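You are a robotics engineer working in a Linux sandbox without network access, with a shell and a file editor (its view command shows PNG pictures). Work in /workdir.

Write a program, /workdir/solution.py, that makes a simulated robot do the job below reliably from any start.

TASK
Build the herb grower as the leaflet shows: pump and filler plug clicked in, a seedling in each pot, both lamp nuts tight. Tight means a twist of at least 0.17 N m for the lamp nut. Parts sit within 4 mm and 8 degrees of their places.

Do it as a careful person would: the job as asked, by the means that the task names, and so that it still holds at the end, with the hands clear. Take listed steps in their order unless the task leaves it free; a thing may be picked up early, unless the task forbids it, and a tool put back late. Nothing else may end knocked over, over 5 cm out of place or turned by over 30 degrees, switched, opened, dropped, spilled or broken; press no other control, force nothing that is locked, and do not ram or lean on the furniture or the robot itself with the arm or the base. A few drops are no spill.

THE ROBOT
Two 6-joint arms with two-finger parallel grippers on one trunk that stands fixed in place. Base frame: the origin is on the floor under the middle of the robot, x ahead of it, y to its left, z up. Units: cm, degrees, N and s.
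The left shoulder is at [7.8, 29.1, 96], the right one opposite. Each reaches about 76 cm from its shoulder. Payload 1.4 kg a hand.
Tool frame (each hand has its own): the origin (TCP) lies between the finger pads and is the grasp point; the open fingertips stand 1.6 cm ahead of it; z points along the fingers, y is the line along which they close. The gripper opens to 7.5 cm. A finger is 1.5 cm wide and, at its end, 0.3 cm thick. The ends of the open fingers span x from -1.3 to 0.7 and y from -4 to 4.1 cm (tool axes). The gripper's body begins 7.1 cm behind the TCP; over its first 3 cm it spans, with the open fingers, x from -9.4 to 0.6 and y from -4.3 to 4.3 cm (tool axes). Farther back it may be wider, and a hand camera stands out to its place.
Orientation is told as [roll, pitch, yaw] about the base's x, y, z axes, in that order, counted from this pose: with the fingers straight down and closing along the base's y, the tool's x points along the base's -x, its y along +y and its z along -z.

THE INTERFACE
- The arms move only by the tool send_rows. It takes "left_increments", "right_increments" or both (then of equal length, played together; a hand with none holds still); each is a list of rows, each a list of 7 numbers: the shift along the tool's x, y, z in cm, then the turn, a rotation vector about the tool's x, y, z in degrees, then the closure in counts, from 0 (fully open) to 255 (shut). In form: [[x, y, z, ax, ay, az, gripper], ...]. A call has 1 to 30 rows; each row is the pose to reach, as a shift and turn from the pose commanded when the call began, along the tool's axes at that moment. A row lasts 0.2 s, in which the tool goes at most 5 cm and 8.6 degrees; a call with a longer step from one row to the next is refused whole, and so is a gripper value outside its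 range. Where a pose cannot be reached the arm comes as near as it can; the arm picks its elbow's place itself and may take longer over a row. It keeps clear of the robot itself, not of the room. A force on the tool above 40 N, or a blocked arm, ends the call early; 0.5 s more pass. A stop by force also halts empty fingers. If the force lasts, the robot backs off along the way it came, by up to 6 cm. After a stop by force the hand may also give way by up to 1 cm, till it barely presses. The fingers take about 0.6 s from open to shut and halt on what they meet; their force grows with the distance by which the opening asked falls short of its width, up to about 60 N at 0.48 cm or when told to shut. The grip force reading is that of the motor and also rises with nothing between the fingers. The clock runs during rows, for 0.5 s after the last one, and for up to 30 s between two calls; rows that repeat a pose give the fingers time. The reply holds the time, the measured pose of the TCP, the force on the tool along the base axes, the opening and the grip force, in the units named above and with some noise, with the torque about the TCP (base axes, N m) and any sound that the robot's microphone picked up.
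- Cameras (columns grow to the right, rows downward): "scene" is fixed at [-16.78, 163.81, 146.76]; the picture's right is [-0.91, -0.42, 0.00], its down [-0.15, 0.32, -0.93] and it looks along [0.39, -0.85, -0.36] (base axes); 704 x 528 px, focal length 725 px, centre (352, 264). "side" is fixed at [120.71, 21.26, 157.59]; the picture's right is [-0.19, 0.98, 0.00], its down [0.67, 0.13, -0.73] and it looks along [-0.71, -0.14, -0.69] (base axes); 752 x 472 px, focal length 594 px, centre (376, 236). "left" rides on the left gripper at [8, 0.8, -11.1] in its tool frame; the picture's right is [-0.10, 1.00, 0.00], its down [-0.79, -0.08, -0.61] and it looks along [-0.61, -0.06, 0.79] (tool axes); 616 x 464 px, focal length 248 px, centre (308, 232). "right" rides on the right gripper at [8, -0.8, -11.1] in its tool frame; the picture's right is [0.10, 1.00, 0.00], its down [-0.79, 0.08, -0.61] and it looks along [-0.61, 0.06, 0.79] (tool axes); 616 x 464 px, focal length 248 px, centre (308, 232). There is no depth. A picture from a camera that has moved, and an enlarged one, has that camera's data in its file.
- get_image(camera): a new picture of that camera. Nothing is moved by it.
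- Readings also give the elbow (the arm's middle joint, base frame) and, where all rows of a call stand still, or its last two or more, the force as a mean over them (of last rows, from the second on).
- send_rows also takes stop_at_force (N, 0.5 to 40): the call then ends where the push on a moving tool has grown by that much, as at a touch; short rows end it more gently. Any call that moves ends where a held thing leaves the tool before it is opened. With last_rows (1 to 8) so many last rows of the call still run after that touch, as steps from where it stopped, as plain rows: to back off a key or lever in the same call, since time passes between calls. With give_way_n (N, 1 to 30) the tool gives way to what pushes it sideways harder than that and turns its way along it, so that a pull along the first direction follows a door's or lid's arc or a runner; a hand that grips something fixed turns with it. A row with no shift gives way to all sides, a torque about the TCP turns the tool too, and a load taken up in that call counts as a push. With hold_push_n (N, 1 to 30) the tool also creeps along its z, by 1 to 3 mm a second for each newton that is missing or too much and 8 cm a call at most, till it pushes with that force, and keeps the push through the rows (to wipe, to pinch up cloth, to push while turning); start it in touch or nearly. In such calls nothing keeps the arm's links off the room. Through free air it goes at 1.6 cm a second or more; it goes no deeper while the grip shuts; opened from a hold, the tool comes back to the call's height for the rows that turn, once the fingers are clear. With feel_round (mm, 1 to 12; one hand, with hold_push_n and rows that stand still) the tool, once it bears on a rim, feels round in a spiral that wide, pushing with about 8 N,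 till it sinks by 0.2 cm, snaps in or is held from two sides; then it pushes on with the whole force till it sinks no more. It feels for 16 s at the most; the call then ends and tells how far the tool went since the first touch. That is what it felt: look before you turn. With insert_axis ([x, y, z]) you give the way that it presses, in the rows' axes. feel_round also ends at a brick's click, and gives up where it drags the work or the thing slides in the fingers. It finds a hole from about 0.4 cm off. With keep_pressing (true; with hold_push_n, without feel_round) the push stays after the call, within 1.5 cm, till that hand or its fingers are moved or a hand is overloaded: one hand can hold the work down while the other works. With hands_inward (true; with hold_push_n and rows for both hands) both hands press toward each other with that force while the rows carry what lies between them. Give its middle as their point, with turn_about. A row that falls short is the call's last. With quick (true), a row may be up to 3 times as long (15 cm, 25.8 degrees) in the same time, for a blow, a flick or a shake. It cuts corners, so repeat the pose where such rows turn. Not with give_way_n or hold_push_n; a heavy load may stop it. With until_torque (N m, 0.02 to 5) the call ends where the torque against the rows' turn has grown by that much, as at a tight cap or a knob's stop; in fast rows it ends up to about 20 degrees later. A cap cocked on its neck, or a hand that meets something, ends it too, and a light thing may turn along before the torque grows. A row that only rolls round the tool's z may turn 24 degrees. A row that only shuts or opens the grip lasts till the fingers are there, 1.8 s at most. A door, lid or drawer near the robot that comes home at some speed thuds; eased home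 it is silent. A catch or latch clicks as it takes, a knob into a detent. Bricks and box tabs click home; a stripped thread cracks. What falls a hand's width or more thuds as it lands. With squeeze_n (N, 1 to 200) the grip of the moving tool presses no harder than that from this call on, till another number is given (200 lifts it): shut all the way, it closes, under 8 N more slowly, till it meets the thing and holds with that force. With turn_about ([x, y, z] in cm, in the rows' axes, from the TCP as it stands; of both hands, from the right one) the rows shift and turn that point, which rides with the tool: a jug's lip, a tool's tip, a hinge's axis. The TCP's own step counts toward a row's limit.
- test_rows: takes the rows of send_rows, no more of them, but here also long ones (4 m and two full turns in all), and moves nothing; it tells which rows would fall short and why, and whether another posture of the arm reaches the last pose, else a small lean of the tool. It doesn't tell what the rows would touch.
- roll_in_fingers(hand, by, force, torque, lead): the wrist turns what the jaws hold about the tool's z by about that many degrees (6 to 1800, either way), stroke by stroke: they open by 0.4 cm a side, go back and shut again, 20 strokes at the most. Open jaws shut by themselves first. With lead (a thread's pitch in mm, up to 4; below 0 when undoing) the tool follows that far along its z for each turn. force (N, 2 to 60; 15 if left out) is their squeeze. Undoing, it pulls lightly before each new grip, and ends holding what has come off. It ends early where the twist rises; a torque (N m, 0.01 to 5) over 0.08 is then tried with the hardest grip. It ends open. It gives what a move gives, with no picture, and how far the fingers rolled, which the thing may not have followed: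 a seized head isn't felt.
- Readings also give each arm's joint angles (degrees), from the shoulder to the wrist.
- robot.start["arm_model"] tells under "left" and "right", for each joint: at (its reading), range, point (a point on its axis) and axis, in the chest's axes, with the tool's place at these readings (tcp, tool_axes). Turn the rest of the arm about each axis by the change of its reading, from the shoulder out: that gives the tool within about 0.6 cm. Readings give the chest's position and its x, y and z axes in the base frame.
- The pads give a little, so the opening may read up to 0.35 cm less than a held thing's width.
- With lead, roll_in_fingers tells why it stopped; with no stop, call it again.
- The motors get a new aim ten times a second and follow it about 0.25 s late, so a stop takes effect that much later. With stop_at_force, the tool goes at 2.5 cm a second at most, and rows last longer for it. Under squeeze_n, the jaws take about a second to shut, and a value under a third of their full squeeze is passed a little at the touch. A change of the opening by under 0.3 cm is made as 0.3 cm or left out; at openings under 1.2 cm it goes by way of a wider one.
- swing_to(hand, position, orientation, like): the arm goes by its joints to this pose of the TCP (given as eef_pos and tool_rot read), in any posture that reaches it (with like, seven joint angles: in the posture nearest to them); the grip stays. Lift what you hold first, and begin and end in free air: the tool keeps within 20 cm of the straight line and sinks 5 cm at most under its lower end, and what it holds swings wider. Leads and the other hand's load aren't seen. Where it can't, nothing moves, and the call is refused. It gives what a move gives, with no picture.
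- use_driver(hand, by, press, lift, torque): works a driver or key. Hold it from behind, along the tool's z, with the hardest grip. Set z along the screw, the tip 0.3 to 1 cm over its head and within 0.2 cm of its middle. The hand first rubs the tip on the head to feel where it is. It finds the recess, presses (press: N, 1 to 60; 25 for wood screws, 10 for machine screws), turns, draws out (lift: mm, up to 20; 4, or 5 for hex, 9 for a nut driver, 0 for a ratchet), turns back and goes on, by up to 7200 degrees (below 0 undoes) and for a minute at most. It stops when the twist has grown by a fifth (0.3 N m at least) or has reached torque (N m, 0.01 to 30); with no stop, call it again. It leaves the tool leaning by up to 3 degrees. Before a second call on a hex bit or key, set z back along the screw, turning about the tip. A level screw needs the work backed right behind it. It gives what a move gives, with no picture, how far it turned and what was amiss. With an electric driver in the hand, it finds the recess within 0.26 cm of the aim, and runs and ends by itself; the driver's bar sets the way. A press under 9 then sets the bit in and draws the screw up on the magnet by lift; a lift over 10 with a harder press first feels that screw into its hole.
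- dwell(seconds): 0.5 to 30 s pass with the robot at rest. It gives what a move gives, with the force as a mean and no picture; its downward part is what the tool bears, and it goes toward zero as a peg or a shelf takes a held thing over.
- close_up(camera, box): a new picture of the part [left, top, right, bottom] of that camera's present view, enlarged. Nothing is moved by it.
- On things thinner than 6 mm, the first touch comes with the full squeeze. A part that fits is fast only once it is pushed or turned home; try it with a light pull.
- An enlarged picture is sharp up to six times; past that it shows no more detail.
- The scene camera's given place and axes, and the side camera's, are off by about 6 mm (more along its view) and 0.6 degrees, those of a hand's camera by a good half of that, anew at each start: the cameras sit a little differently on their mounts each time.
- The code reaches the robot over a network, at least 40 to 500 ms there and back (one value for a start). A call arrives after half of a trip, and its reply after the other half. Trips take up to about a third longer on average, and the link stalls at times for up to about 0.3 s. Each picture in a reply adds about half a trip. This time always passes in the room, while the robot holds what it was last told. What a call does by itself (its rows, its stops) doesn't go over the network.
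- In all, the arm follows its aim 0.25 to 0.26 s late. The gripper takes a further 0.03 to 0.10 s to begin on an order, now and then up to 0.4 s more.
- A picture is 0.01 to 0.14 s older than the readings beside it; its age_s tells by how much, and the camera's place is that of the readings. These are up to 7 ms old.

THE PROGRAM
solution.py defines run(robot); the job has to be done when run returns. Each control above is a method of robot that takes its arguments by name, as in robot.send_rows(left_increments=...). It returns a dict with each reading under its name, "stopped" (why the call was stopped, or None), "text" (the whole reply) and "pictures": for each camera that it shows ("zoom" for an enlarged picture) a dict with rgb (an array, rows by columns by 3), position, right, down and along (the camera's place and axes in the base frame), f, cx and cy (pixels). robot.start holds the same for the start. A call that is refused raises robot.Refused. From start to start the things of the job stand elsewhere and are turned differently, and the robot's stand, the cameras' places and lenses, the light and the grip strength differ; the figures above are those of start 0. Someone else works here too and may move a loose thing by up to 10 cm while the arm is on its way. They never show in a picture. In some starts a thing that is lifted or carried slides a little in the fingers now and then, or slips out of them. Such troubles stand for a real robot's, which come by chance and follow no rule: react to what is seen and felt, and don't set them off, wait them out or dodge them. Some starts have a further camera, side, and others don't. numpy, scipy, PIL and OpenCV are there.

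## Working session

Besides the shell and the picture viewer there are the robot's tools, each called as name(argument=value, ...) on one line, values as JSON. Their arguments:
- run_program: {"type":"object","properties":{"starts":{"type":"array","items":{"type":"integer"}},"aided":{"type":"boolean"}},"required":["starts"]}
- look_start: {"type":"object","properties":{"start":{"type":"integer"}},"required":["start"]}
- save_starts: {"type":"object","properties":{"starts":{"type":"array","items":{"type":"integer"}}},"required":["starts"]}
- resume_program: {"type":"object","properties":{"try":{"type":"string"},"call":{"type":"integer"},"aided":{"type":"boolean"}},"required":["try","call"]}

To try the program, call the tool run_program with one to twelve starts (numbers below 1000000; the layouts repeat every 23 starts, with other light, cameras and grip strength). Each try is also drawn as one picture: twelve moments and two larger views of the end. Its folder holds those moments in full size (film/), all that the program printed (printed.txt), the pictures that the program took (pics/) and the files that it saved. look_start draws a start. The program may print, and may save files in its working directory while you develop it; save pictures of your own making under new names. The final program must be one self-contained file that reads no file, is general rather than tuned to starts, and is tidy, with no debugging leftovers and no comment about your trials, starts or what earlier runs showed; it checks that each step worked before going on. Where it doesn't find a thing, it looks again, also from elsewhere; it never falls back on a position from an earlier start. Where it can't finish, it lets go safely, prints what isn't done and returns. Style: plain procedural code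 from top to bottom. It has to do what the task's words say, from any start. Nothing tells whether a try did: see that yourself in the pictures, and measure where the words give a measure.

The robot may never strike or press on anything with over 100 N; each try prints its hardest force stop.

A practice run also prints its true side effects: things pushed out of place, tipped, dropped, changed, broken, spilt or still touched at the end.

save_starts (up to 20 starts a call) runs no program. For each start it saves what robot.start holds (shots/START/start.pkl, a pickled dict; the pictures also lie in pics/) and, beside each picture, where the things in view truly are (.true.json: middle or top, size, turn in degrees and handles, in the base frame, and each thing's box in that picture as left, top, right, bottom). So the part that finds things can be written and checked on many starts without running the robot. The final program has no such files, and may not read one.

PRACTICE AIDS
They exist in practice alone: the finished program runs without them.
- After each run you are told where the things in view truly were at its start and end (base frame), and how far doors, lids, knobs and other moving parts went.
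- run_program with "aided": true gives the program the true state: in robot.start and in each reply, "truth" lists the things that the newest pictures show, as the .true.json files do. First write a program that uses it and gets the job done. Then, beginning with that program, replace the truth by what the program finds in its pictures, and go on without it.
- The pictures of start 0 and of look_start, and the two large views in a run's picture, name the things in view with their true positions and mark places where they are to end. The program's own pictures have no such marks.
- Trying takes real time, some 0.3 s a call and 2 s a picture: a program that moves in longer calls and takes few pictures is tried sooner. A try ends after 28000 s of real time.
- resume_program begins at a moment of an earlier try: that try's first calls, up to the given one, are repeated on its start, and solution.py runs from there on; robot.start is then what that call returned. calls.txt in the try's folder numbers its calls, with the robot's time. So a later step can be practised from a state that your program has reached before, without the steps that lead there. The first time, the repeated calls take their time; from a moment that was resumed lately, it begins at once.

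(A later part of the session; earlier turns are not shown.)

```bash
cd /workdir && cat src/find.py src/plan.py
```

```text
# ---------------------------------------------------------------- finding the parts

LOOK_ALIKES = (("tank",), ("deck",), ("bar",), ("plug",), ("nut",), ("pot", "pump", "seedling"), ("post",))
NUDGES = np.vstack([np.zeros(3), np.eye(3), -np.eye(3)])


def resting(kind, x, y, floor, tilt, yaw):
    """A part with its middle over a place, its axis tilted toward a direction and its lowest point on a floor."""
    form, R = SHAPES[kind], turn([0, 0, yaw]) @ turn([0, tilt, 0])
    middle = R @ form["middle"]
    return dict(kind=kind, shape=form, T=pose([x - middle[0], y - middle[1], floor - (form["points"] @ R[2]).min()], R))


def colour_map(views, z, known):
    """For each cell of the map at a height, how far the views agree on each colour there, leaving out known solids."""
    total = np.zeros((*MAP_SIZE, OTHER + 1), np.float32)
    for view in views:
        shown = np.float32(~view["hidden"])
        for pixels, depth in (project(view, points) for points in known):
            if depth.max() > 1:
                cv2.fillConvexPoly(shown, cv2.convexHull(np.int32(np.round(pixels[depth > 1]))), 0)
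        rgb, weight = from_above(view, view["balanced"], z), from_above(view, cv2.erode(shown, None), z) * sharpness(view, z)
        total[weight > 0.1] += colours_of(rgb[weight > 0.1]) * weight[weight > 0.1, None]
    return total / (total[..., OTHER:] + 0.2)


def likely_places(kind, colours):
    """Places and directions at which a colour map looks most like a part from above."""
    size = int(SHAPES[kind]["radius"] / CELL) + 8
    cells = (np.indices((2 * size + 1,) * 2).reshape(2, -1).T - size) * CELL
    rays = unit(np.c_[cells, np.full(len(cells), -500)])
    best, yaws = np.zeros(MAP_SIZE, np.float32), np.zeros(MAP_SIZE)
    for yaw in range(0, 180, 4) if size > 25 else (0,):
        seen = cast(500 * UP, rays, [resting(kind, 0, 0, 0, RESTS[kind][0], yaw)])[2].reshape(2 * size + 1, -1)
        inside = seen != OTHER
        around = ndimage.binary_dilation(inside, iterations=7) & ~ndimage.binary_dilation(inside, iterations=2)
        score = sum(cv2.filter2D(colours[..., colour] ** 2, -1, (seen == colour) / inside.sum() - around / around.sum())
                    for colour in np.unique(seen[inside]))
        yaws[score > best] = yaw
        best = np.maximum(best, score)
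    peaks = (best == ndimage.maximum_filter(best, 13)) & (best > 0.12) & JOB["on table"]
    return np.c_[MAP[peaks], yaws[peaks]][np.argsort(-best[peaks])]


def best_views(views, point, count=6):
    """The nearest views that show a point."""
    def shows(view):
        pixel, depth = project(view, point)
        return in_picture(view, pixel, depth, 10) and not view["hidden"][int(pixel[1]), int(pixel[0])]
    return sorted(filter(shows, views), key=lambda view: np.linalg.norm(view["eye"]["T"][:3, 3] - point) / view["f"])[:count]


def patches_of(views, point, radius, scene):
    """Bundles of sight lines round a point, with the colours seen and what the known things explain of them."""
    patches = []
    spacing = max(0.3, radius / 25)
    for view in views:
        origin = view["eye"]["T"][:3, 3]
        across = np.linalg.svd([point - origin])[2][1:]
        grid = np.mgrid[-radius:radius:spacing, -radius:radius:spacing].reshape(2, -1).T
        points = point + grid[np.linalg.norm(grid, axis=1) < radius] @ across
        pixels, depth = project(view, points)
        u, v = np.clip(np.round(pixels), 0, view["size"] - 1).astype(int).T
        keep = in_picture(view, pixels, depth) & ~view["hidden"][v, u]
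        rays, suits = unit(points[keep] - origin), colours_of(view["balanced"][v[keep], u[keep]])
        suits[:, OTHER] = 0.5
        depth, _, colour = cast(origin, rays, scene)
        patches.append(dict(origin=origin, rays=rays, suits=suits, depth=depth, area=spacing ** 2 / len(views),
                            explained=suits[np.arange(len(rays)), colour]))
    return patches


def likeness(body, patches):
    """How much more of the patches a body would explain, and how much of them it would cover, in cm2."""
    gain, area = 0.0, 0.0
    for patch in patches:
        depth, _, colour = cast(patch["origin"], patch["rays"], [body])
        k = np.flatnonzero(depth < patch["depth"])
        gain += (patch["suits"][k, colour[k]] - patch["explained"][k]).sum() * patch["area"]
        area += len(k) * patch["area"]
    return gain, area


def identify(views, kinds, x, y, yaw):
    """The part, of one of these kinds, that best explains what the views show at a place."""
    point = np.array([x, y, JOB["table"] + HEIGHTS[kinds[0]]])
    views = best_views(views, point)
    radius = max(SHAPES[kind]["radius"] for kind in kinds)
    patches = patches_of(views, point, radius + 2, JOB["scene"])
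    guesses = [resting(kind, x, y, JOB["table"] + floor, tilt, yaw + spin)
               for kind in kinds for tilt in RESTS[kind] for floor in ((1.6,) if kind == "post" else (0.1, 0.9))
               for spin in (range(0, 360, 30 if radius < 5 else 180) if tilt % 180 else (0,))]
    tried = []
    for guess in sorted(guesses, key=lambda guess: -likeness(guess, patches)[0]):
        if len(tried) < 5 and all(other["kind"] != guess["kind"] or angle(other["T"][:3, 2], guess["T"][:3, 2]) > 40
                                  for other in tried):
            for step in (1.0, 1.0, 0.7, 0.5, 0.3):
                nudged = [shifted(about(middle_of(guess), c * 40 / radius * UP) @ guess["T"], [a, b, 0]) for a, b, c in step * NUDGES]
                guess["T"] = max(nudged, key=lambda T: likeness(dict(guess, T=T), patches)[0])
            fit(views, [alone(guess, 1.5, 1.5, 0.7, 40 / radius, 40 / radius, 30)], JOB["scene"], (1.0, 0.7, 0.4, 0.25), True)
            guess["gain"], guess["area"] = likeness(guess, patches)
            tried.append(guess)
    print('     ',round(x),round(y),len(views),*['%s %d g%.1f s%.2f m%.2f|'%(g['kind'],angle(g['T'][:3,2],UP),g['gain'],g['gain']/(g['area']+.01),g['match']) for g in sorted(tried,key=lambda guess: -guess["gain"] * (0.3 + guess["match"]))[:3]])  # DEV
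    return max(tried, key=lambda guess: guess["gain"] * (0.3 + guess["match"]))


def of_kind(*kinds):
    return [body for body in JOB["scene"] if body["kind"] in kinds]


def missing(kinds):
    return [kind for kind in kinds for _ in range(COUNTS[kind] - len(of_kind(kind)))]


def find_parts(views):
    """Add to the scene those missing parts that the views show, the plainest first."""
    for kinds, least in itertools.product(LOOK_ALIKES, (0.72, 0.6, 0.45)):
        if not missing(kinds):
            continue
        known = [apply(body["T"], body["shape"]["skin"]) for body in of_kind(*COUNTS, "board")]
        places = likely_places(kinds[0], colour_map(views, JOB["table"] + HEIGHTS[kinds[0]], known))
        for x, y, yaw in places[:len(missing(kinds)) + 3]:
            body = missing(kinds) and identify(views, sorted(set(missing(kinds))), x, y, yaw)
            if body and body["match"] > least and body["gain"] > 0.3 + 0.3 * body["area"]:
                JOB["scene"].append(body)


def forget(body):
    JOB["scene"] = [other for other in JOB["scene"] if other is not body]


# ---------------------------------------------------------------- keeping clear of things

def world_of(bodies, other_arm):
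    return dict(bodies=bodies, skin=np.vstack([apply(body["T"], body["shape"]["skin"]) for body in bodies]), other=other_arm)


def world_for(hand, *but):
    """What an arm has to keep clear of: the scene and the other arm, less its own load and some bodies."""
    bodies = [body for body in JOB["scene"] if all(body is not other for other in (ARMS[hand]["load"], *but))]
    return world_of(bodies, robot_bodies(other_of(hand)))


def other_of(hand):
    return HANDS[hand == "left"]


def room_of(movers, world, most=2.5):
    """The least distance from some bodies to a world, told up to `most`."""
    points = np.vstack([apply(body["T"], body["shape"]["skin"]) for body in movers])
    near = world["skin"][np.all((world["skin"] > points.min(0) - most) & (world["skin"] < points.max(0) + most), axis=1)]
    least = clearances(points, world["bodies"], most).min()
    return min(least, clearances(near, movers, most).min()) if len(near) and least > 0 else least


def room_at(hand, q, width, world, carried=None, most=2.5):
    """How clear of a world an arm is, with a body and its place in the tool's frame if it carries one.

    The fingers, whose shape and place are known best, may come 0.4 cm nearer than the rest."""
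    arm = arm_bodies(hand, q, width)
    load = [dict(carried[0], T=arm[0]["T"] @ carried[1])] if carried else []
    least = most
    for movers, grace in ((arm[:1] + load, 0), (arm[1:3], 0.4), (arm[5:], -0.5), (arm[4:5], -0.5)):
        least = min(least, room_of(movers, world, least - grace) + grace)
        if least < 0.4:
            return least
    points = np.vstack([apply(body["T"], body["shape"]["skin"][::3]) for body in arm + load])
    return clearances(points, world["other"], least + 5).min() - 5


def raised(q, by):
    return np.clip(q + [0, -by, 0, 0.7 * by, 0, 0], np.minimum(q, JOINT_LOW + 8), np.maximum(q, JOINT_HIGH - 8))


def route(hand, goal):
    """A clear path of joint angles from where an arm is to a goal, or None."""
    arm, world = ARMS[hand], world_for(hand)
    carried = arm["load"] and (arm["load"], arm["grasp"])
    ends = [arm["true"], goal]
    places = [chain(hand, q)[0][:3, 3] for q in ends]
    rooms = [room_at(hand, q, arm["width"], world, carried) for q in ends]
    chance = np.random.default_rng(1)
    detours = [[]] + [[raised(ends[0], a), raised(goal, b)] for a, b in sorted(itertools.product((0, 6, 14, 26), repeat=2), key=sum)[1:]]
    for spread in np.linspace(0.2, 1, 60):
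        detours.append([np.clip(raised(q, 25 * spread) + chance.normal(0, 15 * spread, 6), JOINT_LOW + 12, JOINT_HIGH - 12) for q in ends])

    def clear(q):
        place = chain(hand, q)[0][:3, 3]
        needed = min(2.0, *(0.7 * room - 0.1 + 0.2 * math.dist(place, end) for room, end in zip(rooms, places)))
        return room_at(hand, q, arm["width"], world, carried) > needed
    for detour in detours:
        legs = [(a, b) for a, b in zip([ends[0]] + detour, detour + [goal]) if np.any(a != b)]
        if all(map(clear, chance.permutation([q for a, b in legs for q in by_joints(hand, a, b, 1.5, 5)]))):
            return [q for a, b in legs for q in by_joints(hand, a, b)] + [goal]
    return None


def path_through(hand, poses):
    path = [reach(hand, T, 0.5) for T in poses]
    if any(q is None for q in path):
        raise Trouble("a pose is out of the %s arm's reach" % hand)
    return path


def strain(q):
    """A cost for joints that are near the ends of their ranges, endless beyond them."""
    spare = leeway(q)
    return np.where(spare.min(-1) > 3, (ramp(spare, np.array([10, 10, 30, 15, 15, 15]), 0) ** 2).sum(-1) * 4, np.inf)


def viewpoints(hand, point, distance, toward):
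    """Joint angles from which a hand's camera has a free view of a point, from as near a direction as may be."""
    arm, world = ARMS[hand], world_for(hand)
    turns = np.array([tool_turn(*angles) for angles in
                      itertools.product(range(-180, 180, 15), range(-40, 61, 10), (-30, -15, 0, 15, 30))])
    poses = np.tile(np.eye(4), (len(turns), 1, 1))
    sight = turns @ unit([-0.3, 0, 1])
    poses[:, :3, :3], poses[:, :3, 3] = turns, point - distance * sight - turns @ arm["mount"][:3, 3]
    q = joints_for(hand, poses)
    cost = strain(q) + 8 * sight @ unit(toward) + np.abs(np.nan_to_num(q) - arm["true"]).max(1) / 150
    for i in np.argsort(cost)[:min(150, np.isfinite(cost).sum())]:
        free = cast(point - distance * sight[i], sight[i:i + 1], world["bodies"] + world["other"])[0][0] > distance - 3.5
        if free and reach(hand, poses[i]) is not None and \
                room_at(hand, q[i], arm["width"], world, arm["load"] and (arm["load"], arm["grasp"])) > 2:
            yield q[i]


def go(hand, goal):
    path = route(hand, goal)
    if path is None:
        raise Trouble("no clear way for the %s arm" % hand)
    travel(hand, path)


def travel(hand, path):
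    """Follow a path through free air. The tool then stands near its command, which corrects a count lost at a stop."""
    arm = ARMS[hand]
    arm["lead"] = np.zeros(6)
    follow(hand, path)
    if max(np.divide(gap(arm["command"], arm["read"]), (0.7, 2))) > 1:
        say('resync', gap(arm["command"], arm["read"]))  # DEV
        arm.update(command=arm["read"], aim=arm["T"])


def park(hand):
    """Take an arm up and to its own side."""
    if abs(ARMS[hand]["true"] - parked(hand)).max() > 5:
        go(hand, parked(hand))


def parked(hand):
    return ARMS[hand].get("post", np.array([35 * SIDE[hand], -15, 100, 60, 0, 0]))


def face_tank(hand):
    """Choose the wrist angles with which a parked arm watches the tank."""
    def cost(q):
        C = chain(hand, q)[0] @ ARMS[hand]["mount"]
        return angle(C[:3, :3] @ [0, -0.35, 1], middle_of(*of_kind("tank")) + 5 * UP - C[:3, 3]) + 0.3 * abs(q[4]) + 0.1 * abs(q[3] - 60)
    wrists = itertools.product(range(0, 81, 8), range(-64, 65, 8), range(-100, 101, 10))
    ARMS[hand]["post"] = min((np.r_[parked(hand)[:3], wrist] for wrist in wrists), key=cost)


def nearer_hand(point):
    return HANDS[int(point[1] < 0)]


def aim(hand, point, distance, toward=UP):
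    """Bring a hand's camera to where it sees a point. Tells whether that could be done."""
    for q in itertools.islice(viewpoints(hand, point, distance, toward), 3):
        path = route(hand, q)
        if path:
            travel(hand, path)
            return True
    return False


# ---------------------------------------------------------------- choosing grasps and the way to a seat

# For each part: its width where it is gripped, the squeeze, the turn about its axis that changes nothing, the depth to
# which it goes into its seat, and the grips: place along its length, height of the fingertips on it and a cost.
WIDTHS = dict(pump=2.78, deck=2.98, plug=2.9, pot=4.58, seedling=2.98, post=1.38, bar=3.8, nut=2.36)
SQUEEZES = dict(pump=200, deck=200, plug=200, pot=10, seedling=5, post=200, bar=200, nut=200)
SYMMETRY = dict(pump=15, deck=180, plug=15, pot=15, seedling=15, post=90, bar=180, nut=15)
DEPTHS = dict(pump=0.8, deck=0.7, plug=0.6, pot=3.2, seedling=4.0, post=3.15, bar=2.2, nut=0.9)
GRIPS = dict(pump=((0, 1.15, 0),), deck=((0, 1.3, 0),), plug=((0, 0.8, 0),), pot=((0, 3.1, 0),), seedling=((0, 3.6, 0),),
             post=((0, 12.5, 0), (0, 10, 0), (0, 7, 1), (0, 3.5, 2)), nut=((0, 0.2, 0),),
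             bar=tuple((x, 0.2, x * x / 12) for x in (0, -3, 3, -6, 6, -9, 9, -13, 13)))
FALLS = dict(pot=0.4, seedling=1.1)
PAD = 0.9
TIP = np.array([(-0.7, 0, 0.65), (0.4, 0, 0.65), (0.7, 0, -0.1), (-1.25, 0, -0.1)])


def grasps_of(kind):
    """Tool poses in a part's frame that hold it, and their costs."""
    headings = range(0, 180, 15) if kind == "deck" else (0,)
    tilts = range(-60, 61, 5) if kind in ("deck", "bar") else range(-135, 136, 5)
    grasps, costs = [], []
    for (x, tips, cost), heading, tilt in itertools.product(GRIPS[kind], headings, tilts):
        R = tool_turn(heading, tilt)
        if kind == "post":
            x = np.sign(tilt) * (0.42 - (np.sign(tilt) * TIP @ R[0]).max())
        grasps.append(pose([x, 0, tips - (TIP @ R[2]).min()], R) @ pose([0, 0, -PAD]))
        costs.append(cost)
    return np.array(grasps), np.array(costs)


def spins_of(kind):
    return np.array([pose(R=turn([0, 0, a])) for a in range(0, 360, SYMMETRY[kind])])


def awkwardness(hand, tools):
    """A cost for tool poses that are strained, tilted or far off; endless where out of reach or in the table."""
    lowest = np.min([tools[..., 2, :] @ np.r_[corner, 1] for corner in PALM_CORNERS], axis=0)
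    far = ramp(np.linalg.norm(tools[..., :2, 3] - ARM_BASE[hand][:2], axis=-1), 45, 80)
    return np.where(lowest > JOB["table"] + 0.5, strain(joints_for(hand, tools)) + 5 * far + 3 * (1 + tools[..., 2, 2]), np.inf)


def over(hand, T, rise):
    """The tool pose from which to come down on a pose: straight above it, or drawn in where that is out of reach."""
    inward = unit((ARM_BASE[hand] - T[:3, 3]) * [1, 1, 0])
    poses = (shifted(T, rise * (UP + slant * inward)) for slant in (0, 0.15, 0.3))
    return next((above for above in poses if reach(hand, above) is not None), None)


def crowding(hand, T, rise, width, world):
    """A cost for how near the hand comes to things on its way down to a pose; endless where it can't get there."""
    above = over(hand, T, rise)
    rooms = []
    for share in (0, 1, 0.15, 0.35, 0.55, 0.78):
        q = None if above is None else reach(hand, between(T, above, share), 2)
        rooms.append(0 if q is None else room_at(hand, q, width, world, most=1.3))
        if rooms[-1] < 0.5:
            return np.inf
    return 6 * (1.3 - min(rooms[1:])) + 2 * (1.3 - rooms[0])


def free_rests(body, count=200):
    """Poses in which a part could be put down for a while, on the mat or the table, well clear of edges and all else."""
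    kind, mat = body["kind"], of_kind("mat")[0]
    chance, rests = np.random.default_rng(int(JOB["reply"]["time"])), []
    tilts = [tilt for tilt in RESTS[kind] if tilt not in (45, 180)]
    for _ in range(60 * count):
        place = apply(mat["T"], chance.uniform(-1, 1, 3) * [58, 22, 0] + JOB["table"] * UP)
        floor = "mat" if clearances(place[None], [mat])[0] < 0 else "table"
        T = resting(kind, *place[:2], JOB[floor], chance.choice(tilts + tilts[-1:]), chance.uniform(0, 360))["T"]
        points = apply(T, body["shape"]["skin"])
        rim = cv2.convexHull(np.float32([apply(one["T"], one["shape"]["points"])[:, :2] for one in of_kind(floor)]))
        if all(cv2.pointPolygonTest(rim, point[:2], True) > (1 if floor == "mat" else 4) for point in points[::3]) and \
                clearances(points, [one for one in JOB["scene"] if one is not body and one["kind"] not in ("table", floor)], 1.6).min() > 1.5:
            rests.append(T)
            if len(rests) == count:
                break
    return rests


def plan_moves(body, seat, rests, start=None):
    """The cheapest way to get a part to its seat, by way of any of the rests, as (hand, tool pose, next rest) for the
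    first move, with the cost of them all. The next rest is None if it goes straight there. Gives None if there is no way."""
    kind = body["kind"]
    grasps, costs = grasps_of(kind)
    stations = np.array([body["T"] if start is None else start, shifted(seat, FALLS.get(kind, 0) * UP)] + rests)
    tools = stations[:, None, None] @ spins_of(kind) @ grasps[:, None]
    table = np.stack([awkwardness(hand, tools) for hand in HANDS], 1) + costs[:, None]
    if kind == "nut" and seat[2, 3] > JOB["table"] + 10:
        table[1, :, grasps[:, 2, :3] @ tool_turn(0, 45)[2] < 0.99] = np.inf
    tools = np.broadcast_to(tools[:, None], (*table.shape, 4, 4))
    checked, feared, worlds = np.zeros(table.shape, bool), 0, {}
    for count in range(3000):
        if count % 20 == 0:
            feared += 0.5
            table[~checked] += 0.5
            best = table.min(3).reshape(len(stations), -1)
        totals, trail = np.r_[0, np.full(len(stations) - 1, np.inf)], []
        for _ in range(4):
            holding = totals[:, None] + best
            arriving = holding.min(0) + best + 12
            totals = arriving.min(1)
            trail.append((totals[1], holding.argmin(0), arriving.argmin(1)))
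        moves = int(np.argmin([total for total, _, _ in trail]))
        if np.isinf(trail[moves][0]):
            return None
        used, station = [], 1
        for _, sources, holds in trail[moves::-1]:
            used += [(station, holds[station]), (sources[holds[station]], holds[station])]
            station = used[-1][0]
        entries = [(n, *divmod(hold, len(grasps))) for n, hold in used]
        entries = [(*entry, table[entry].argmin()) for entry in entries]
        doubtful = sorted(entry for entry in entries if not checked[entry])
        if not doubtful:
            if start is None: print('   plan',kind,round(trail[moves][0],1),checked.sum(),*['\n      %s %s %s tilt %d th %d c%.1f %s'%(HANDS[e[1]][0],e[0],stations[e[0]][:3,3],angle(stations[e[0]][:3,2],UP),np.degrees(np.arctan2(-grasps[e[2]][2,0],-grasps[e[2]][2,2])),table[e],joints_for(HANDS[e[1]],tools[e]).round()) for e in entries[::-1]])  # DEV
            return HANDS[entries[-1][1]], tools[entries[-1]], stations[entries[-2][0]] if moves else None, trail[moves][0]
        n, h, k, _ = entry = doubtful[0]
        if (n, h) not in worlds:
            worlds[n, h] = world_with(HANDS[h], body, stations[n])
        table[entry] += crowding(HANDS[h], tools[entry], rise_of(kind, n == 1), opening_for(kind, n == 1), worlds[n, h]) - feared
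        checked[entry], best[n, h * len(grasps) + k] = True, table[n, h, k].min()
    return None


def rise_of(kind, seated):
    return (6.5 if kind == "pump" else DEPTHS[kind] + 2) if seated else 5


def opening_for(kind, seated):
    return WIDTHS[kind] + (0.8 if seated else 1.5)


def world_with(hand, body, T):
    """The world as it would be with a part elsewhere and the other arm parked."""
    bodies = [dict(other, T=T) if other is body else other for other in JOB["scene"]]
    return world_of(bodies, arm_bodies(other_of(hand), parked(other_of(hand)), 7.5))
```

```bash
cd /workdir && cat src/skills.py src/job.py; echo ------; cat dev/x1.py dev/x2.py dev/wrap.py dev/t16.py dev/t17.py
```

```text
# ---------------------------------------------------------------- fine moves

# The joints' stiffness in N m a radian, and the angles by which their friction can hold them off their aim.
STIFFNESS = np.array([80.0, 80.0, 80.0, 10.0, 10.0, 10.0])
STICKING = np.array([0.3, 0.3, 0.5, 0.7, 0.7, 0.6])


def led(hand, T):
    """The pose to aim at: as far beyond the one wanted as the joints' friction has been found to need."""
    lead = ARMS[hand]["lead"]
    return pose(T[:3, 3] + lead[:3], turn(lead[3:]) @ T[:3, :3])


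def miss_of(hand, T):
    return np.r_[T[:3, 3] - ARMS[hand]["T"][:3, 3], turn_of(T @ inv(ARMS[hand]["T"]))]


def glide(hand, T, step=1.0):
    follow(hand, path_through(hand, in_steps(ARMS[hand]["aim"], [led(hand, T)], step, 6)))
    return miss_of(hand, T)


def home_in(hand, T, within=0.08, tries=5):
    for _ in range(tries):
        miss = glide(hand, T)
        say('   home', miss, ARMS[hand]["force"])  # DEV
        if np.all(np.abs(miss) < within * np.array([1, 1, 1.5, 8, 8, 8])):
            return
        ARMS[hand]["lead"] += 0.7 * np.clip(miss, -0.5, 0.5)


def set_fingers(hand, width, squeeze=200):
    arm = ARMS[hand]
    arm["counts"] = counts_for(width)
    for _ in range(4):
        before = arm["width"]
        send({hand: [arm["command"]]}, squeeze_n=squeeze)
        say('   fingers', arm["width"], JOB["reply"][hand + "_grip_force"], arm["force"])  # DEV
        if min(abs(arm["width"] - before), abs(arm["width"] - width)) < 0.12:
            return


def bearing(hand, q, point, force):
    """How far the joints have to be asked beyond where they are, to push with a force at a point."""
    _, places, axes = chain(hand, q)
    return np.degrees(np.cross(axes, point - places) @ force / 100 / STIFFNESS)


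# ---------------------------------------------------------------- close looks

def look(cameras, points, margin):
    """Enlarged views of some points and what is round them, from those of the cameras that have any in their picture."""
    return [take(camera, np.vstack([points + margin * nudge for nudge in NUDGES])) for camera in cameras
            for view in [camera_now(camera)] if in_picture(view, *project(view, points), 10).any()]


def grower():
    return [body for body in JOB["scene"] if body["kind"] == "tank" or body.get("seated")]


def refit(views, groups, reaches=(0.5, 0.25, 0.12)):
    """Fit bodies anew, but let none that is round spin about its axis."""
    round_ones = [(body, body["T"]) for group in groups for body in group[0] if SYMMETRY.get(body["kind"], 180) < 90]
    lines = fit(views, groups, JOB["scene"], reaches)
    shot(views, lines)  # DEV
    for body, before in round_ones:
        body["T"] = body["T"] @ pose(R=turn(-turn_of(inv(before) @ body["T"]) * UP))
    say('  refit', *['%s n%d m%.2f %s |' % (g[0][0]['kind'], g[0][0]['seen'], g[0][0]['match'], truly(g[0][0])) for g in groups])  # DEV


def measure(hand, cameras, points, host=None):
    """Find how a load sits in the hand, and where the grower stands."""
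    arm = ARMS[hand]
    before = arm["grasp"]  # DEV
    views = look(cameras, points, 12 if arm["load"]["kind"] == "deck" else 4)
    mount = inv(arm["T"]) @ views[0]["eye"]["T"]
    posts = [body for body in grower() if body["kind"] == "post"]
    refit(views, [([arm["load"]], (0.3, 0.08, 0.3, 1, 5, 1), arm["T"] @ pose(PAD * UP)),
                  ([body for body in grower() if body["kind"] != "post"], (0.1, 0.1, 0.03, 0.02, 0.02, 0.4), of_kind("tank")[0]["T"])] +
          [alone(post, 0.2, 0.2, 0.05, 1, 1, 1) for post in posts])
    arm["grasp"] = inv(arm["T"]) @ arm["load"]["T"]
    say('  grasp changed', apply(arm["grasp"] @ inv(before), [0, 0, PAD]) - [0, 0, PAD], turn_of(arm["grasp"] @ inv(before)), 'eye', gap(arm["T"] @ mount, views[0]["eye"]["T"]))  # DEV


# ---------------------------------------------------------------- taking and putting

def pick(hand, body, T):
    arm, kind = ARMS[hand], body["kind"]
    hold = inv(body["T"]) @ T
    park(other_of(hand))
    arm["counts"] = counts_for(opening_for(kind, False))
    go(hand, joints_for(hand, over(hand, T, 5)))
    refit(look([hand], middle_of(body), body["shape"]["radius"] + 1.5), [alone(body, 0.4, 0.4, 0.03, 1, 1, 4)])
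    T = body["T"] @ hold
    home_in(hand, between(T, arm["T"], 0.4), 0.2)
    home_in(hand, T, 0.1, 3)
    set_fingers(hand, 0, SQUEEZES[kind])
    grasp = inv(arm["T"]) @ body["T"]
    arm.update(load=body, grasp=shifted(grasp, [0, -apply(grasp @ hold, [0, 0, PAD])[1], 0]))
    glide(hand, over(hand, T, 5))


def carry(hand, station, seated):
    """Bring a load over a place, turned as suits the arm best. Gives that turn."""
    arm, kind = ARMS[hand], ARMS[hand]["load"]["kind"]
    world, rise = world_with(hand, arm["load"], station), rise_of(kind, seated)
    tools = station @ spins_of(kind) @ inv(arm["grasp"])
    costs = [cost + (cost < np.inf and crowding(hand, shifted(T, 0.4 * UP), rise - 0.4, opening_for(kind, seated) - 0.3, world))
             for T, cost in zip(tools, awkwardness(hand, tools))]
    if min(costs) == np.inf:
        raise Trouble("the %s can't be put there as it is held" % kind)
    go(hand, joints_for(hand, over(hand, tools[np.argmin(costs)], rise)))
    return spins_of(kind)[np.argmin(costs)]


def let_go(hand, rise, seated):
    arm = ARMS[hand]
    kind, arm["load"] = arm["load"]["kind"], None
    set_fingers(hand, opening_for(kind, seated))
    glide(hand, over(hand, arm["T"], rise))


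def set_down(hand, rest):
    arm, body = ARMS[hand], ARMS[hand]["load"]
    rest = rest @ carry(hand, rest, False)
    measure(hand, [hand], apply(body["T"], body["shape"]["points"]))
    T = rest @ inv(arm["grasp"])
    home_in(hand, shifted(T, 0.8 * UP), 0.15)
    glide(hand, shifted(T, -0.1 * UP), 0.4)
    let_go(hand, 5, False)
    body["T"] = rest
    refit(look([hand], middle_of(body), body["shape"]["radius"] + 1.5), [alone(body, 0.4, 0.4, 0.03, 1, 1, 4)])


def dip(hand, poses):
    """Rise to the first of some poses and come down through the rest, each joint from the same side every time."""
    path = path_through(hand, [led(hand, T) for T in poses])
    wound = path[0] + np.where(path[0] > path[-1] - 0.02, STICKING, -STICKING)
    follow(hand, [wound] * 3 + path)
    miss = miss_of(hand, poses[-1])
    return miss


def find_mouth(hand, key, host, mouth, turned, sink=0.8):
    """Tap a point of the load round the mouth of its seat, a point of the host, and yield each time it drops in.

    `turned` gives the load's rotation for each height of that point over the mouth."""
    arm, body = ARMS[hand], ARMS[hand]["load"]

    def poses(heights, aside):
        return [pose(apply(host["T"], mouth) + aside + h * UP, turned(h)) @ pose(-key) @ inv(arm["grasp"]) for h in heights]
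    rim = 0.0
    for count in range(28):
        if count % 4 == 0:
            for _ in range(3):
                before = arm["grasp"]
                arm["lead"] += dip(hand, poses([1.6, 1.2, 0.9, 0.7, 0.55, 0.4], 0)) * [1, 1, 0, 1, 1, 1]
                measure(hand, [hand, other_of(hand)], np.vstack([apply(host["T"], mouth), arm["T"][:3, 3]])[:1 if body["kind"] == "bar" else 2])
                if max(np.divide(gap(before @ pose(key), arm["grasp"] @ pose(key)), (0.3, 2.5))) < 1:
                    break
        aside = 0.045 * math.sqrt(count) * (count % 4 > 0) * turn([0, 0, 137.5 * count])[0]
        wanted = poses(np.r_[1.2, 0.8, 0.5, 0.25, 0.05, -0.1, -0.25, -0.45, -sink], aside)
        miss = dip(hand, wanted)
        landed = apply(body["T"], key) - apply(host["T"], mouth)
        say(' peck', count, aside[:2], 'landed', landed, 'miss', miss, arm["force"], truly(body))  # DEV
        if landed[2] < rim - 0.25:
            yield
        else:
            arm["lead"][:2] += 0.8 * (aside - landed)[:2]
        rim = landed[2]
    raise Trouble("the %s doesn't go into its seat" % body["kind"])


def press(hand, T, point, force, rows=4):
    """Bear straight down on a point from a tool pose, then ease off. Tells whether something was heard to click."""
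    q, = path_through(hand, [T])
    beyond = bearing(hand, q, point, -force * UP)
    follow(hand, [q + share * beyond for share in np.r_[np.linspace(0.3, 1, rows), 1, 1, 0.5, 0.5 / force]])
    say(' pressed', force, miss_of(hand, T), ARMS[hand]["force"])  # DEV
    return any(sound in JOB["reply"]["text"] for sound in ("snap", "click"))


def plan_draw(bar, seat):
    """How best to hook the shut fingers behind the bar and draw it nearer: the hand, its two poses and the bar's last one."""
    turns = np.array([pose(R=tool_turn(*angles)) for angles in itertools.product(range(-120, 121, 15), range(0, 51, 10), range(-50, 51, 10))])
    others = world_of([body for body in JOB["scene"] if body["kind"] not in ("table", "mat", "bar", "nut")], [])
    T, plans = bar["T"], []
    far = np.sign(T[:2, 1] @ T[:2, 3])
    for x in (-14.5, 0, 14.5):
        for pull in range(2, 11):
            drawn = T @ (about(np.array([-0.6 * x, 0, 0]), -np.degrees(far * pull / (1.6 * x)) * UP) if x else pose([0, -far * pull, 0]))
            if room_of([dict(bar, T=drawn)], others) < 0.5:
                break
            plan = plan_moves(bar, seat, [], drawn)
            tools = np.array([pose(apply(T, [x, far * y, 0.55])) @ turns @ pose(-1.55 * UP) for y in (3.3, 2.7 - pull)])
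            for hand in HANDS:
                cost = awkwardness(hand, tools).sum(0) + 20 * (turns[:, :3, 2] @ T[:3, 1]) ** 2
                plans += [((plan[3] if plan else 70) + cost[i] / 2 - 2 * pull, hand, tools[:, i], drawn) for i in np.argsort(cost)[:6]]
    for cost, hand, tools, drawn in sorted(plans, key=lambda plan: plan[0]):
        world = world_with(hand, bar, shifted(T, -2 * UP))
        if cost < np.inf and sum(crowding(hand, tool, 4, 0, world) for tool in tools) < np.inf:
            print('   draw', round(cost, 1), hand, tools[:, :3, 3].ravel(), tools[0, :3, 2], turn_of(drawn @ inv(T)), joints_for(hand, tools[0]).round())  # DEV
            return hand, *tools, drawn
    raise Trouble("the bar can't be drawn nearer")


def draw_bar(bar, seat):
    hand, behind, near, drawn = plan_draw(bar, seat)
    swept = [dict(bar, T=between(bar["T"], drawn, share)) for share in (0.3, 0.7, 1)]
    for nut in of_kind("nut"):
        if clearances(middle_of(nut)[None], swept, 5)[0] < 4:
            put_aside(nut, swept)
    park(other_of(hand))
    ARMS[hand]["counts"] = 250
    go(hand, joints_for(hand, over(hand, behind, 4)))
    home_in(hand, shifted(behind, 1.4 * UP), 0.2, 1)
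    home_in(hand, behind, 0.2, 2)
    glide(hand, shifted(near, np.clip(glide(hand, near, 0.7)[:3], -1.2, 1.2) * [1, 1, 0.5]))
    say('pulled', miss_of(hand, near), ARMS[hand]["force"])  # DEV
    glide(hand, between(near, behind, 0.2))
    glide(hand, over(hand, between(near, behind, 0.2), 4))
    bar["T"] = drawn
    refit([take(hand)], [alone(bar, 1.5, 1.5, 0.03, 0.1, 0.1, 6)], (2.5, 1.5, 0.8, 0.4, 0.2))


def put_aside(body, away_from):
    for rest in free_rests(body, 60):
        plan = clearances(rest[None, :3, 3], away_from + grower(), 10)[0] > 9 and rest[2, 2] > 0.9 and plan_moves(body, rest, [])
        if plan and plan[3] < 25:
            pick(plan[0], body, plan[1])
            return set_down(plan[0], rest)


# ---------------------------------------------------------------- getting to know the table

def find_ground(views):
    points = calibrate(views)
    note(JOB["reply"])
    table = find_table(views, points)
    JOB["scene"] = of_kind("trunk") + [table, find_board(points, table)]
    learn_gains(views, JOB["wood"], WOOD_RGB, 35)
    JOB["scene"] += find_fittings(views)


def get_to_know():
    """Learn the arms' faults and find everything, by a look round and then closer looks all over the mat."""
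    views = survey()
    find_ground(views)
    mat = shifted(of_kind("mat")[0]["T"], JOB["mat"] * UP)
    JOB["scene"].append(dict(kind="unknown", shape=shape(solid(block(60, 25, 0, 7))), T=mat))
    for spot in apply(mat, [(x, 8 * (-1) ** i - 3, 5) for i, x in enumerate(np.linspace(-46, 46, 14))]):
        hand = nearer_hand(spot)
        park(other_of(hand))
        if aim(hand, spot, 23):
            views.append(take(hand))
    find_ground(views)
    find_parts(views)
    return views
------

def bring(body, seat):
    for _ in range(5):
        p = plan_moves(body, of_kind('tank')[0]['T'] @ seat, [])
        if not p or p[3] > 32: p = plan_moves(body, of_kind('tank')[0]['T'] @ seat, free_rests(body))
        if not p:
            draw_bar(body, of_kind('tank')[0]['T'] @ seat); keep('swung'); continue
        hand, T, rest, _ = p
        pick(hand, body, T)
        if rest is None: return hand
        set_down(hand, rest)
def insert(hand, seat):
    arm = ARMS[hand]; body = arm['load']; kind = body['kind']; tank = of_kind('tank')[0]
    seat = seat @ carry(hand, tank['T'] @ seat, True)
    keep('over ' + kind)
    measure(hand, [hand, other_of(hand)], apply(body['T'], body['shape']['points']))
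    for _ in find_mouth(hand, np.zeros(3), tank, seat[:3, 3] + DEPTHS[kind] * UP, lambda h: (tank['T'] @ seat)[:3, :3]):
        T = shifted(arm['T'], ((tank['T'] @ seat)[2, 3] - body['T'][2, 3]) * UP)
        say('down', glide(hand, T, 0.4), arm['force'])
        say('down', glide(hand, shifted(T, -2 * UP), 0.4), arm['force'])
        press(hand, arm['T'], body['T'][:3, 3], 10)
        say('seat', apply(inv(tank['T']), body['T'][:3, 3]))
        break
    let_go(hand, rise_of(kind, True), True)
    refit(look([hand, other_of(hand)], apply(body['T'], body['shape']['points']), 1.5), [alone(body, 0.2, 0.2, 0.5, 2, 2, 2)])
    say('seat', apply(inv(tank['T']), body['T'][:3, 3]))
    body['seated'] = True; keep(kind)
def drop_in(hand, seat):
    arm = ARMS[hand]; body = arm['load']; kind = body['kind']; tank = of_kind('tank')[0]
    seat = seat @ carry(hand, shifted(tank['T'] @ seat, FALLS[kind] * UP), True)
    measure(hand, [hand, other_of(hand)], np.vstack([(tank['T'] @ seat)[:3, 3] + DEPTHS[kind] * UP, arm['T'][:3, 3]]))
    T = tank['T'] @ seat @ inv(arm['grasp'])
    home_in(hand, shifted(T, (DEPTHS[kind] + 0.3) * UP), 0.15)
    say('down', glide(hand, shifted(T, FALLS[kind] * UP), 0.5), arm['force'])
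    let_go(hand, rise_of(kind, True), True)
    body['T'] = tank['T'] @ seat
    refit(look([hand, other_of(hand)], apply(body['T'], body['shape']['points']), 1.5), [alone(body, 0.2, 0.2, 0.5, 2, 2, 2)])
    say('seat', apply(inv(tank['T']), body['T'][:3, 3]))
    body['seated'] = True; keep(kind)
def leaning(seat):
    tank = of_kind('tank')[0]['T']
    return seat @ pose(0.4 * UP, turn([8 * np.sign(tank[:2, 1] @ tank[:2, 3]), 0, 0]))
def hang_bar(hand, seat):
    arm = ARMS[hand]; bar = arm['load']; tank = of_kind('tank')[0]
    seat = seat @ carry(hand, tank['T'] @ seat, True)
    keep('over bar')
    level = tank['T'] @ seat
    keys = sorted(np.outer(SOCKETS, [1, 0, 0]), key=lambda key: -np.linalg.norm(apply(arm['grasp'], key)))
    posts = [min(of_kind('post'), key=lambda post: math.dist(middle_of(post), apply(level, key))) for key in keys]
    tip = 17.15 * UP
    def pitched(rise):
        return level[:3, :3] @ turn([0, -np.degrees(rise / (2 * keys[1][0])), 0])
    for key, post in zip(keys, posts): measure(hand, [hand, other_of(hand)], np.vstack([apply(bar['T'], key), apply(post['T'], tip)]))
    for _ in find_mouth(hand, keys[0], posts[0], tip, lambda h: pitched(1.7)): break
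    keep('first stud')
    for _ in find_mouth(hand, keys[1], posts[1], tip, lambda h: pitched(h + 1.2)): break
    keep('second stud')
    say('down', glide(hand, shifted(arm['T'], (level[2, 3] - bar['T'][2, 3]) * UP), 0.4), arm['force'])
    let_go(hand, 4, True)
    refit(look([hand, other_of(hand)], apply(bar['T'], bar['shape']['points']), 1.5), [alone(bar, 0.2, 0.2, 0.5, 2, 8, 2)])
    say('seat', apply(inv(tank['T']), bar['T'][:3, 3]))
    bar['seated'] = True; keep('bar')
def nut_truth(nut):
    take('left', middle_of(nut)[None] + 2 * NUDGES); take('right', middle_of(nut)[None] + 2 * NUDGES)
    L = [t for t in DEV['truth'] if t['name'] == 'lamp nut']
    t = min(L, key=lambda t: math.dist(middle_of(nut), t['centre']))
    return '%s yaw %s tilt %s' % (t['centre'], t['yaw'], t['tilt'])
def arc_of(hand, post):
    arm = ARMS[hand]; top = apply(post['T'], 16.7 * UP)
    H = np.arange(-180, 181, 5)
    base = np.degrees(np.arctan2(*inv(arm['grasp'])[1::-1, 2]))
    ok = (leeway(joints_for(hand, np.array([pose(top, turn((a - base) * UP)) @ inv(arm['grasp']) for a in H]))) > [8, 8, 14, 12, 12, 12]).all(1)
    return H[ok].max() - base, H[ok].min() - base
def arc(hand, c, grasp, a0, a1, step=8.2, push=0):
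    n = math.ceil(abs(a1 - a0) / step)
    path = path_through(hand, [pose(c, turn(a * UP)) @ grasp for a in np.linspace(a0, a1, n + 1)[1:]])
    return [q + bearing(hand, q, c, -push * UP) for q in path]
def regrip(hand, width, path, **options):
    ARMS[hand]['counts'] = counts_for(width)
    send({hand: [ARMS[hand]['command']] + commands_for(hand, path)}, **options)
def run(robot):
    restore(robot, '026_start0', 509)
    tank = of_kind('tank')[0]; hand = 'left'; arm = ARMS[hand]; nut = arm['load']
    post = max(of_kind('post'), key=lambda b: b['T'][1, 3])
    first, last = arc_of(hand, post); g = inv(arm['grasp'])
    c = np.array([52.0, 27.72, 94.05])
    for i, step in enumerate((13, 13, 17, 17, 22, 22)):
        regrip(hand, 3.8, arc(hand, c, g, last, first, step), quick=True)
        say('  back', miss_of(hand, pose(c, turn(first * UP)) @ g), arm['moment'])
        regrip(hand, 0, arc(hand, c, g, first, last, step, push=1), squeeze_n=9, quick=True)
        say('turned', i, miss_of(hand, pose(c, turn(last * UP)) @ g), arm['force'], arm['moment'], arm['width'], JOB['reply']['left_grip_force'], nut_truth(nut))
        c[2] = max(c[2] - 0.04, 93.55)

import pickle, time, sys, os, traceback
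np.set_printoptions(precision=2, suppress=True, linewidth=200)
DEV = dict(log=[], n=0, t0=time.time())
def _strip(r):
    return {**{k: v for k, v in r.items() if k != 'arm_model'}, 'pictures': {c: {k: v for k, v in p.items() if k != 'rgb'} for c, p in r['pictures'].items()}}
class _Proxy:
    def __init__(s, robot): s.r = robot; s.start = robot.start; s.Refused = robot.Refused
    def __getattr__(s, name):
        def f(**kw):
            try: r = getattr(s.r, name)(**kw)
            except s.Refused as e:
                print('REFUSED', name, e); raise
            DEV['n'] += 1; DEV['log'].append((name, kw, _strip(r)))
            if r.get('truth'): DEV['truth'] = r['truth']
            extra = [l for l in r['text'].split('\n') if not l.startswith(('time', 'left_', 'right_', 'chest', 'taken', 'left joints', 'right joints', 'truth'))]
            if extra and name == 'send_rows': print('    #%d' % DEV['n'], ' | '.join(extra)[:260])
            return r
        return f
def say(*a): print('[%d %.0fs]' % (DEV['n'], JOB['reply']['time']), *[round(float(x), 2) if isinstance(x, float) else x for x in a], flush=True)
def keep(tag=''):
    if not DEV.get('replay'): pickle.dump(({k: v for k, v in JOB.items() if k not in ('robot', 'reply', 'views')}, ARMS), open('state_%d.pkl' % DEV['n'], 'wb'))
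    say('kept', tag)
def restore(robot, run, n):
    import glob
    J, A = pickle.load(open('/workdir/runs/%s/state_%d.pkl' % (run, n), 'rb'))
    JOB.clear(); JOB.update(J, robot=robot); ARMS.update(A); note(robot.start); DEV['n'] = n
    for b in of_kind(*COUNTS): b['shape'] = SHAPES[b['kind']]
    for a in ARMS.values(): a.setdefault('aim', a['T']); a.setdefault('lead', np.zeros(6))
def shot(views, lines, tag=''):
    ims = []
    for v in views:
        im = np.uint8(255 * np.clip(v['balanced'][..., ::-1] / 255, 0, 1) ** 0.7).copy()
        for l in lines:
            if l['view'] is v:
                for q, g in zip(project(v, apply(l['body']['T'], l['local']))[0], l['good']): cv2.circle(im, (int(q[0] * 16), int(q[1] * 16)), 14, (255, 255, 0) if g else (0, 0, 255), -1, cv2.LINE_AA, 4)
        im = cv2.resize(im, (616, 464)); cv2.putText(im, '%d %s %s' % (DEV['n'], v['camera'], tag), (4, 20), 0, 0.7, (0, 255, 255), 2); ims.append(im)
    if ims: cv2.imwrite('f%04d.jpg' % DEV['n'], np.hstack(ims))
NAMES = {'grower tank': 'tank', 'pot deck': 'deck', 'grow pot': 'pot', 'seedling plug': 'seedling', 'lamp post': 'post', 'lamp bar': 'bar', 'water pump': 'pump', 'filler plug': 'plug', 'lamp nut': 'nut'}
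def truly(b):
    c = middle_of(b); L = [t for t in DEV.get('truth') or [] if NAMES.get(t['name']) == b['kind']]
    if not L: return ''
    t = min(L, key=lambda t: np.linalg.norm(c - t['centre']))
    return 'err %s tilt %.1f/%s' % (c - t['centre'], angle(b['T'][:3, 2], UP), t['tilt'])
_print = print
def print(*a, **k):
    k.pop('flush', 0)
    if 'out' not in DEV: DEV['out'] = open('log.txt', 'w')
    _print(*a, file=DEV['out'], flush=True, **k)
_run = run
def run(robot):
    DEV.update(log=[], n=0, t0=time.time(), truth=robot.start.get('truth'))
    try: _run(_Proxy(robot))
    except Exception: print(traceback.format_exc()); _print(traceback.format_exc()[-700:])
    finally:
        _print('real %.0f s, cpu %.0f s' % (time.time() - DEV['t0'], time.process_time()))
        if not DEV.get('replay'): pickle.dump((robot.start, DEV['log']), open('log.pkl', 'wb'))
# offline: re-run detection on a logged run, save scene
from lib import *
useall()
def views_of(run):
    R=Replay(run); begin(R); V=[]
    while R.i<len(R.log) and len(V)<44:
        n,k,r=R.log[R.i]
        if n=='send_rows':
            old={h:ARMS[h]['q'] for h in HANDS}
            for h in HANDS: ARMS[h]['way']=np.clip(ARMS[h]['way']+(joints_read(h,r)-old[h])/0.4,-1,1)
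            ask('send_rows',**k)
        else: V.append(take(k['camera']))
    return R,[v for v in V if v['camera'] in HANDS]
if __name__=='__main__':
  for run in sys.argv[1:]:
    R,V=views_of('runs/'+run); find_ground(V); t=time.time(); find_parts(V); print('start',run,round(time.time()-t),missing(COUNTS)); compare(JOB['scene'],R.start['truth'])
# offline: plan whole job on truth layouts
from lib import *
useall()
def truth_scene(s,rng):
    st=pickle.load(open(f'shots/{s}/start.pkl','rb'))
    class R: start=st
    begin(R); things={}
    for f in glob.glob(f'shots/{s}/pics/*.true.json'):
        for t in json.load(open(f))['things']: things[t['name'],tuple(t['centre'])]=t
    tk=[t for t in things.values() if t['name']=='grower tank'][0]; F=pose(tk['centre'][:2]+[0],turn([0,0,tk['yaw']]))
    JOB.update(table=74,mat=74.9,square=F[:3,:3])
    def slab(k,hx,hy,lo,hi,x,y): JOB['scene'].append(dict(kind=k,shape=shape(solid(block(hx,hy,lo,hi),WOOD)),T=F@pose([x,y,0])))
    slab('table',60,31,71,74,0,12); slab('mat',42,16,72,74.9,0,3); slab('rack',11.2,2.3,74,76.4,29.4,-6.4); slab('stick',5.6,.45,74,75.7,30.6,2.6); slab('stick',5.6,.45,74,75.7,30.6,12.2)
    JOB['scene'].append(dict(kind='board',shape=shape(solid([(x,20+h*.577+d,74+h) for x in(-23,23) for h in (0,30) for d in (0,13)],WHITE)),T=F))
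    for t in things.values():
        k=NAMES.get(t['name'])
        if not k: continue
        yaw=t['yaw'] if k in('tank','deck','bar') else t['yaw']+90 if k=='post' else rng.uniform(0,360)
        tilt=t['tilt'] if t['tilt']>50 else 0
        loc=apply(inv(F),t['centre']); floor=74.9 if abs(loc[0])<42.8 and abs(loc[1]-3)<16.8 else 74
        JOB['scene'].append(resting(k,*t['centre'][:2],75.7 if k=='post' else floor,tilt,yaw))
if __name__=='__main__':
  import io,contextlib
  for s in sys.argv[2:]:
    truth_scene(s,np.random.default_rng(int(s))); tank=of_kind('tank')[0]['T']; out=[]
    for kind,x,z in [('pump',0,.4),('deck',0,5.3),('plug',0,7.77)]+[('pot',x,3.15) for x in POT_HOLES[::-1]]+[('seedling',x,3.45) for x in POT_HOLES]+[('post',x,2.4) for x in SOCKETS]+[('bar',0,17.35)]+[('nut',x,18.63) for x in SOCKETS]:
        L=sorted([b for b in of_kind(kind) if not b.get('done')],key=lambda b:apply(inv(tank),middle_of(b))[1])
        if not L: continue
        b=L[0]; seat=tank@pose([x,0,z]); t=time.time(); f=io.StringIO()
        with contextlib.redirect_stdout(f):
            p=plan_moves(b,seat,[])
            if not p or p[3]>32: p=plan_moves(b,seat,free_rests(b))
        if sys.argv[1]=='v': print(f.getvalue(),end='')
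        out.append('%s %s(%.0fs)'%(kind[:4],'NONE' if not p else '%s%.0f'%(p[0][0],p[3]),time.time()-t)); b.update(T=seat,done=True)
    print(s,*out,flush=True)
```

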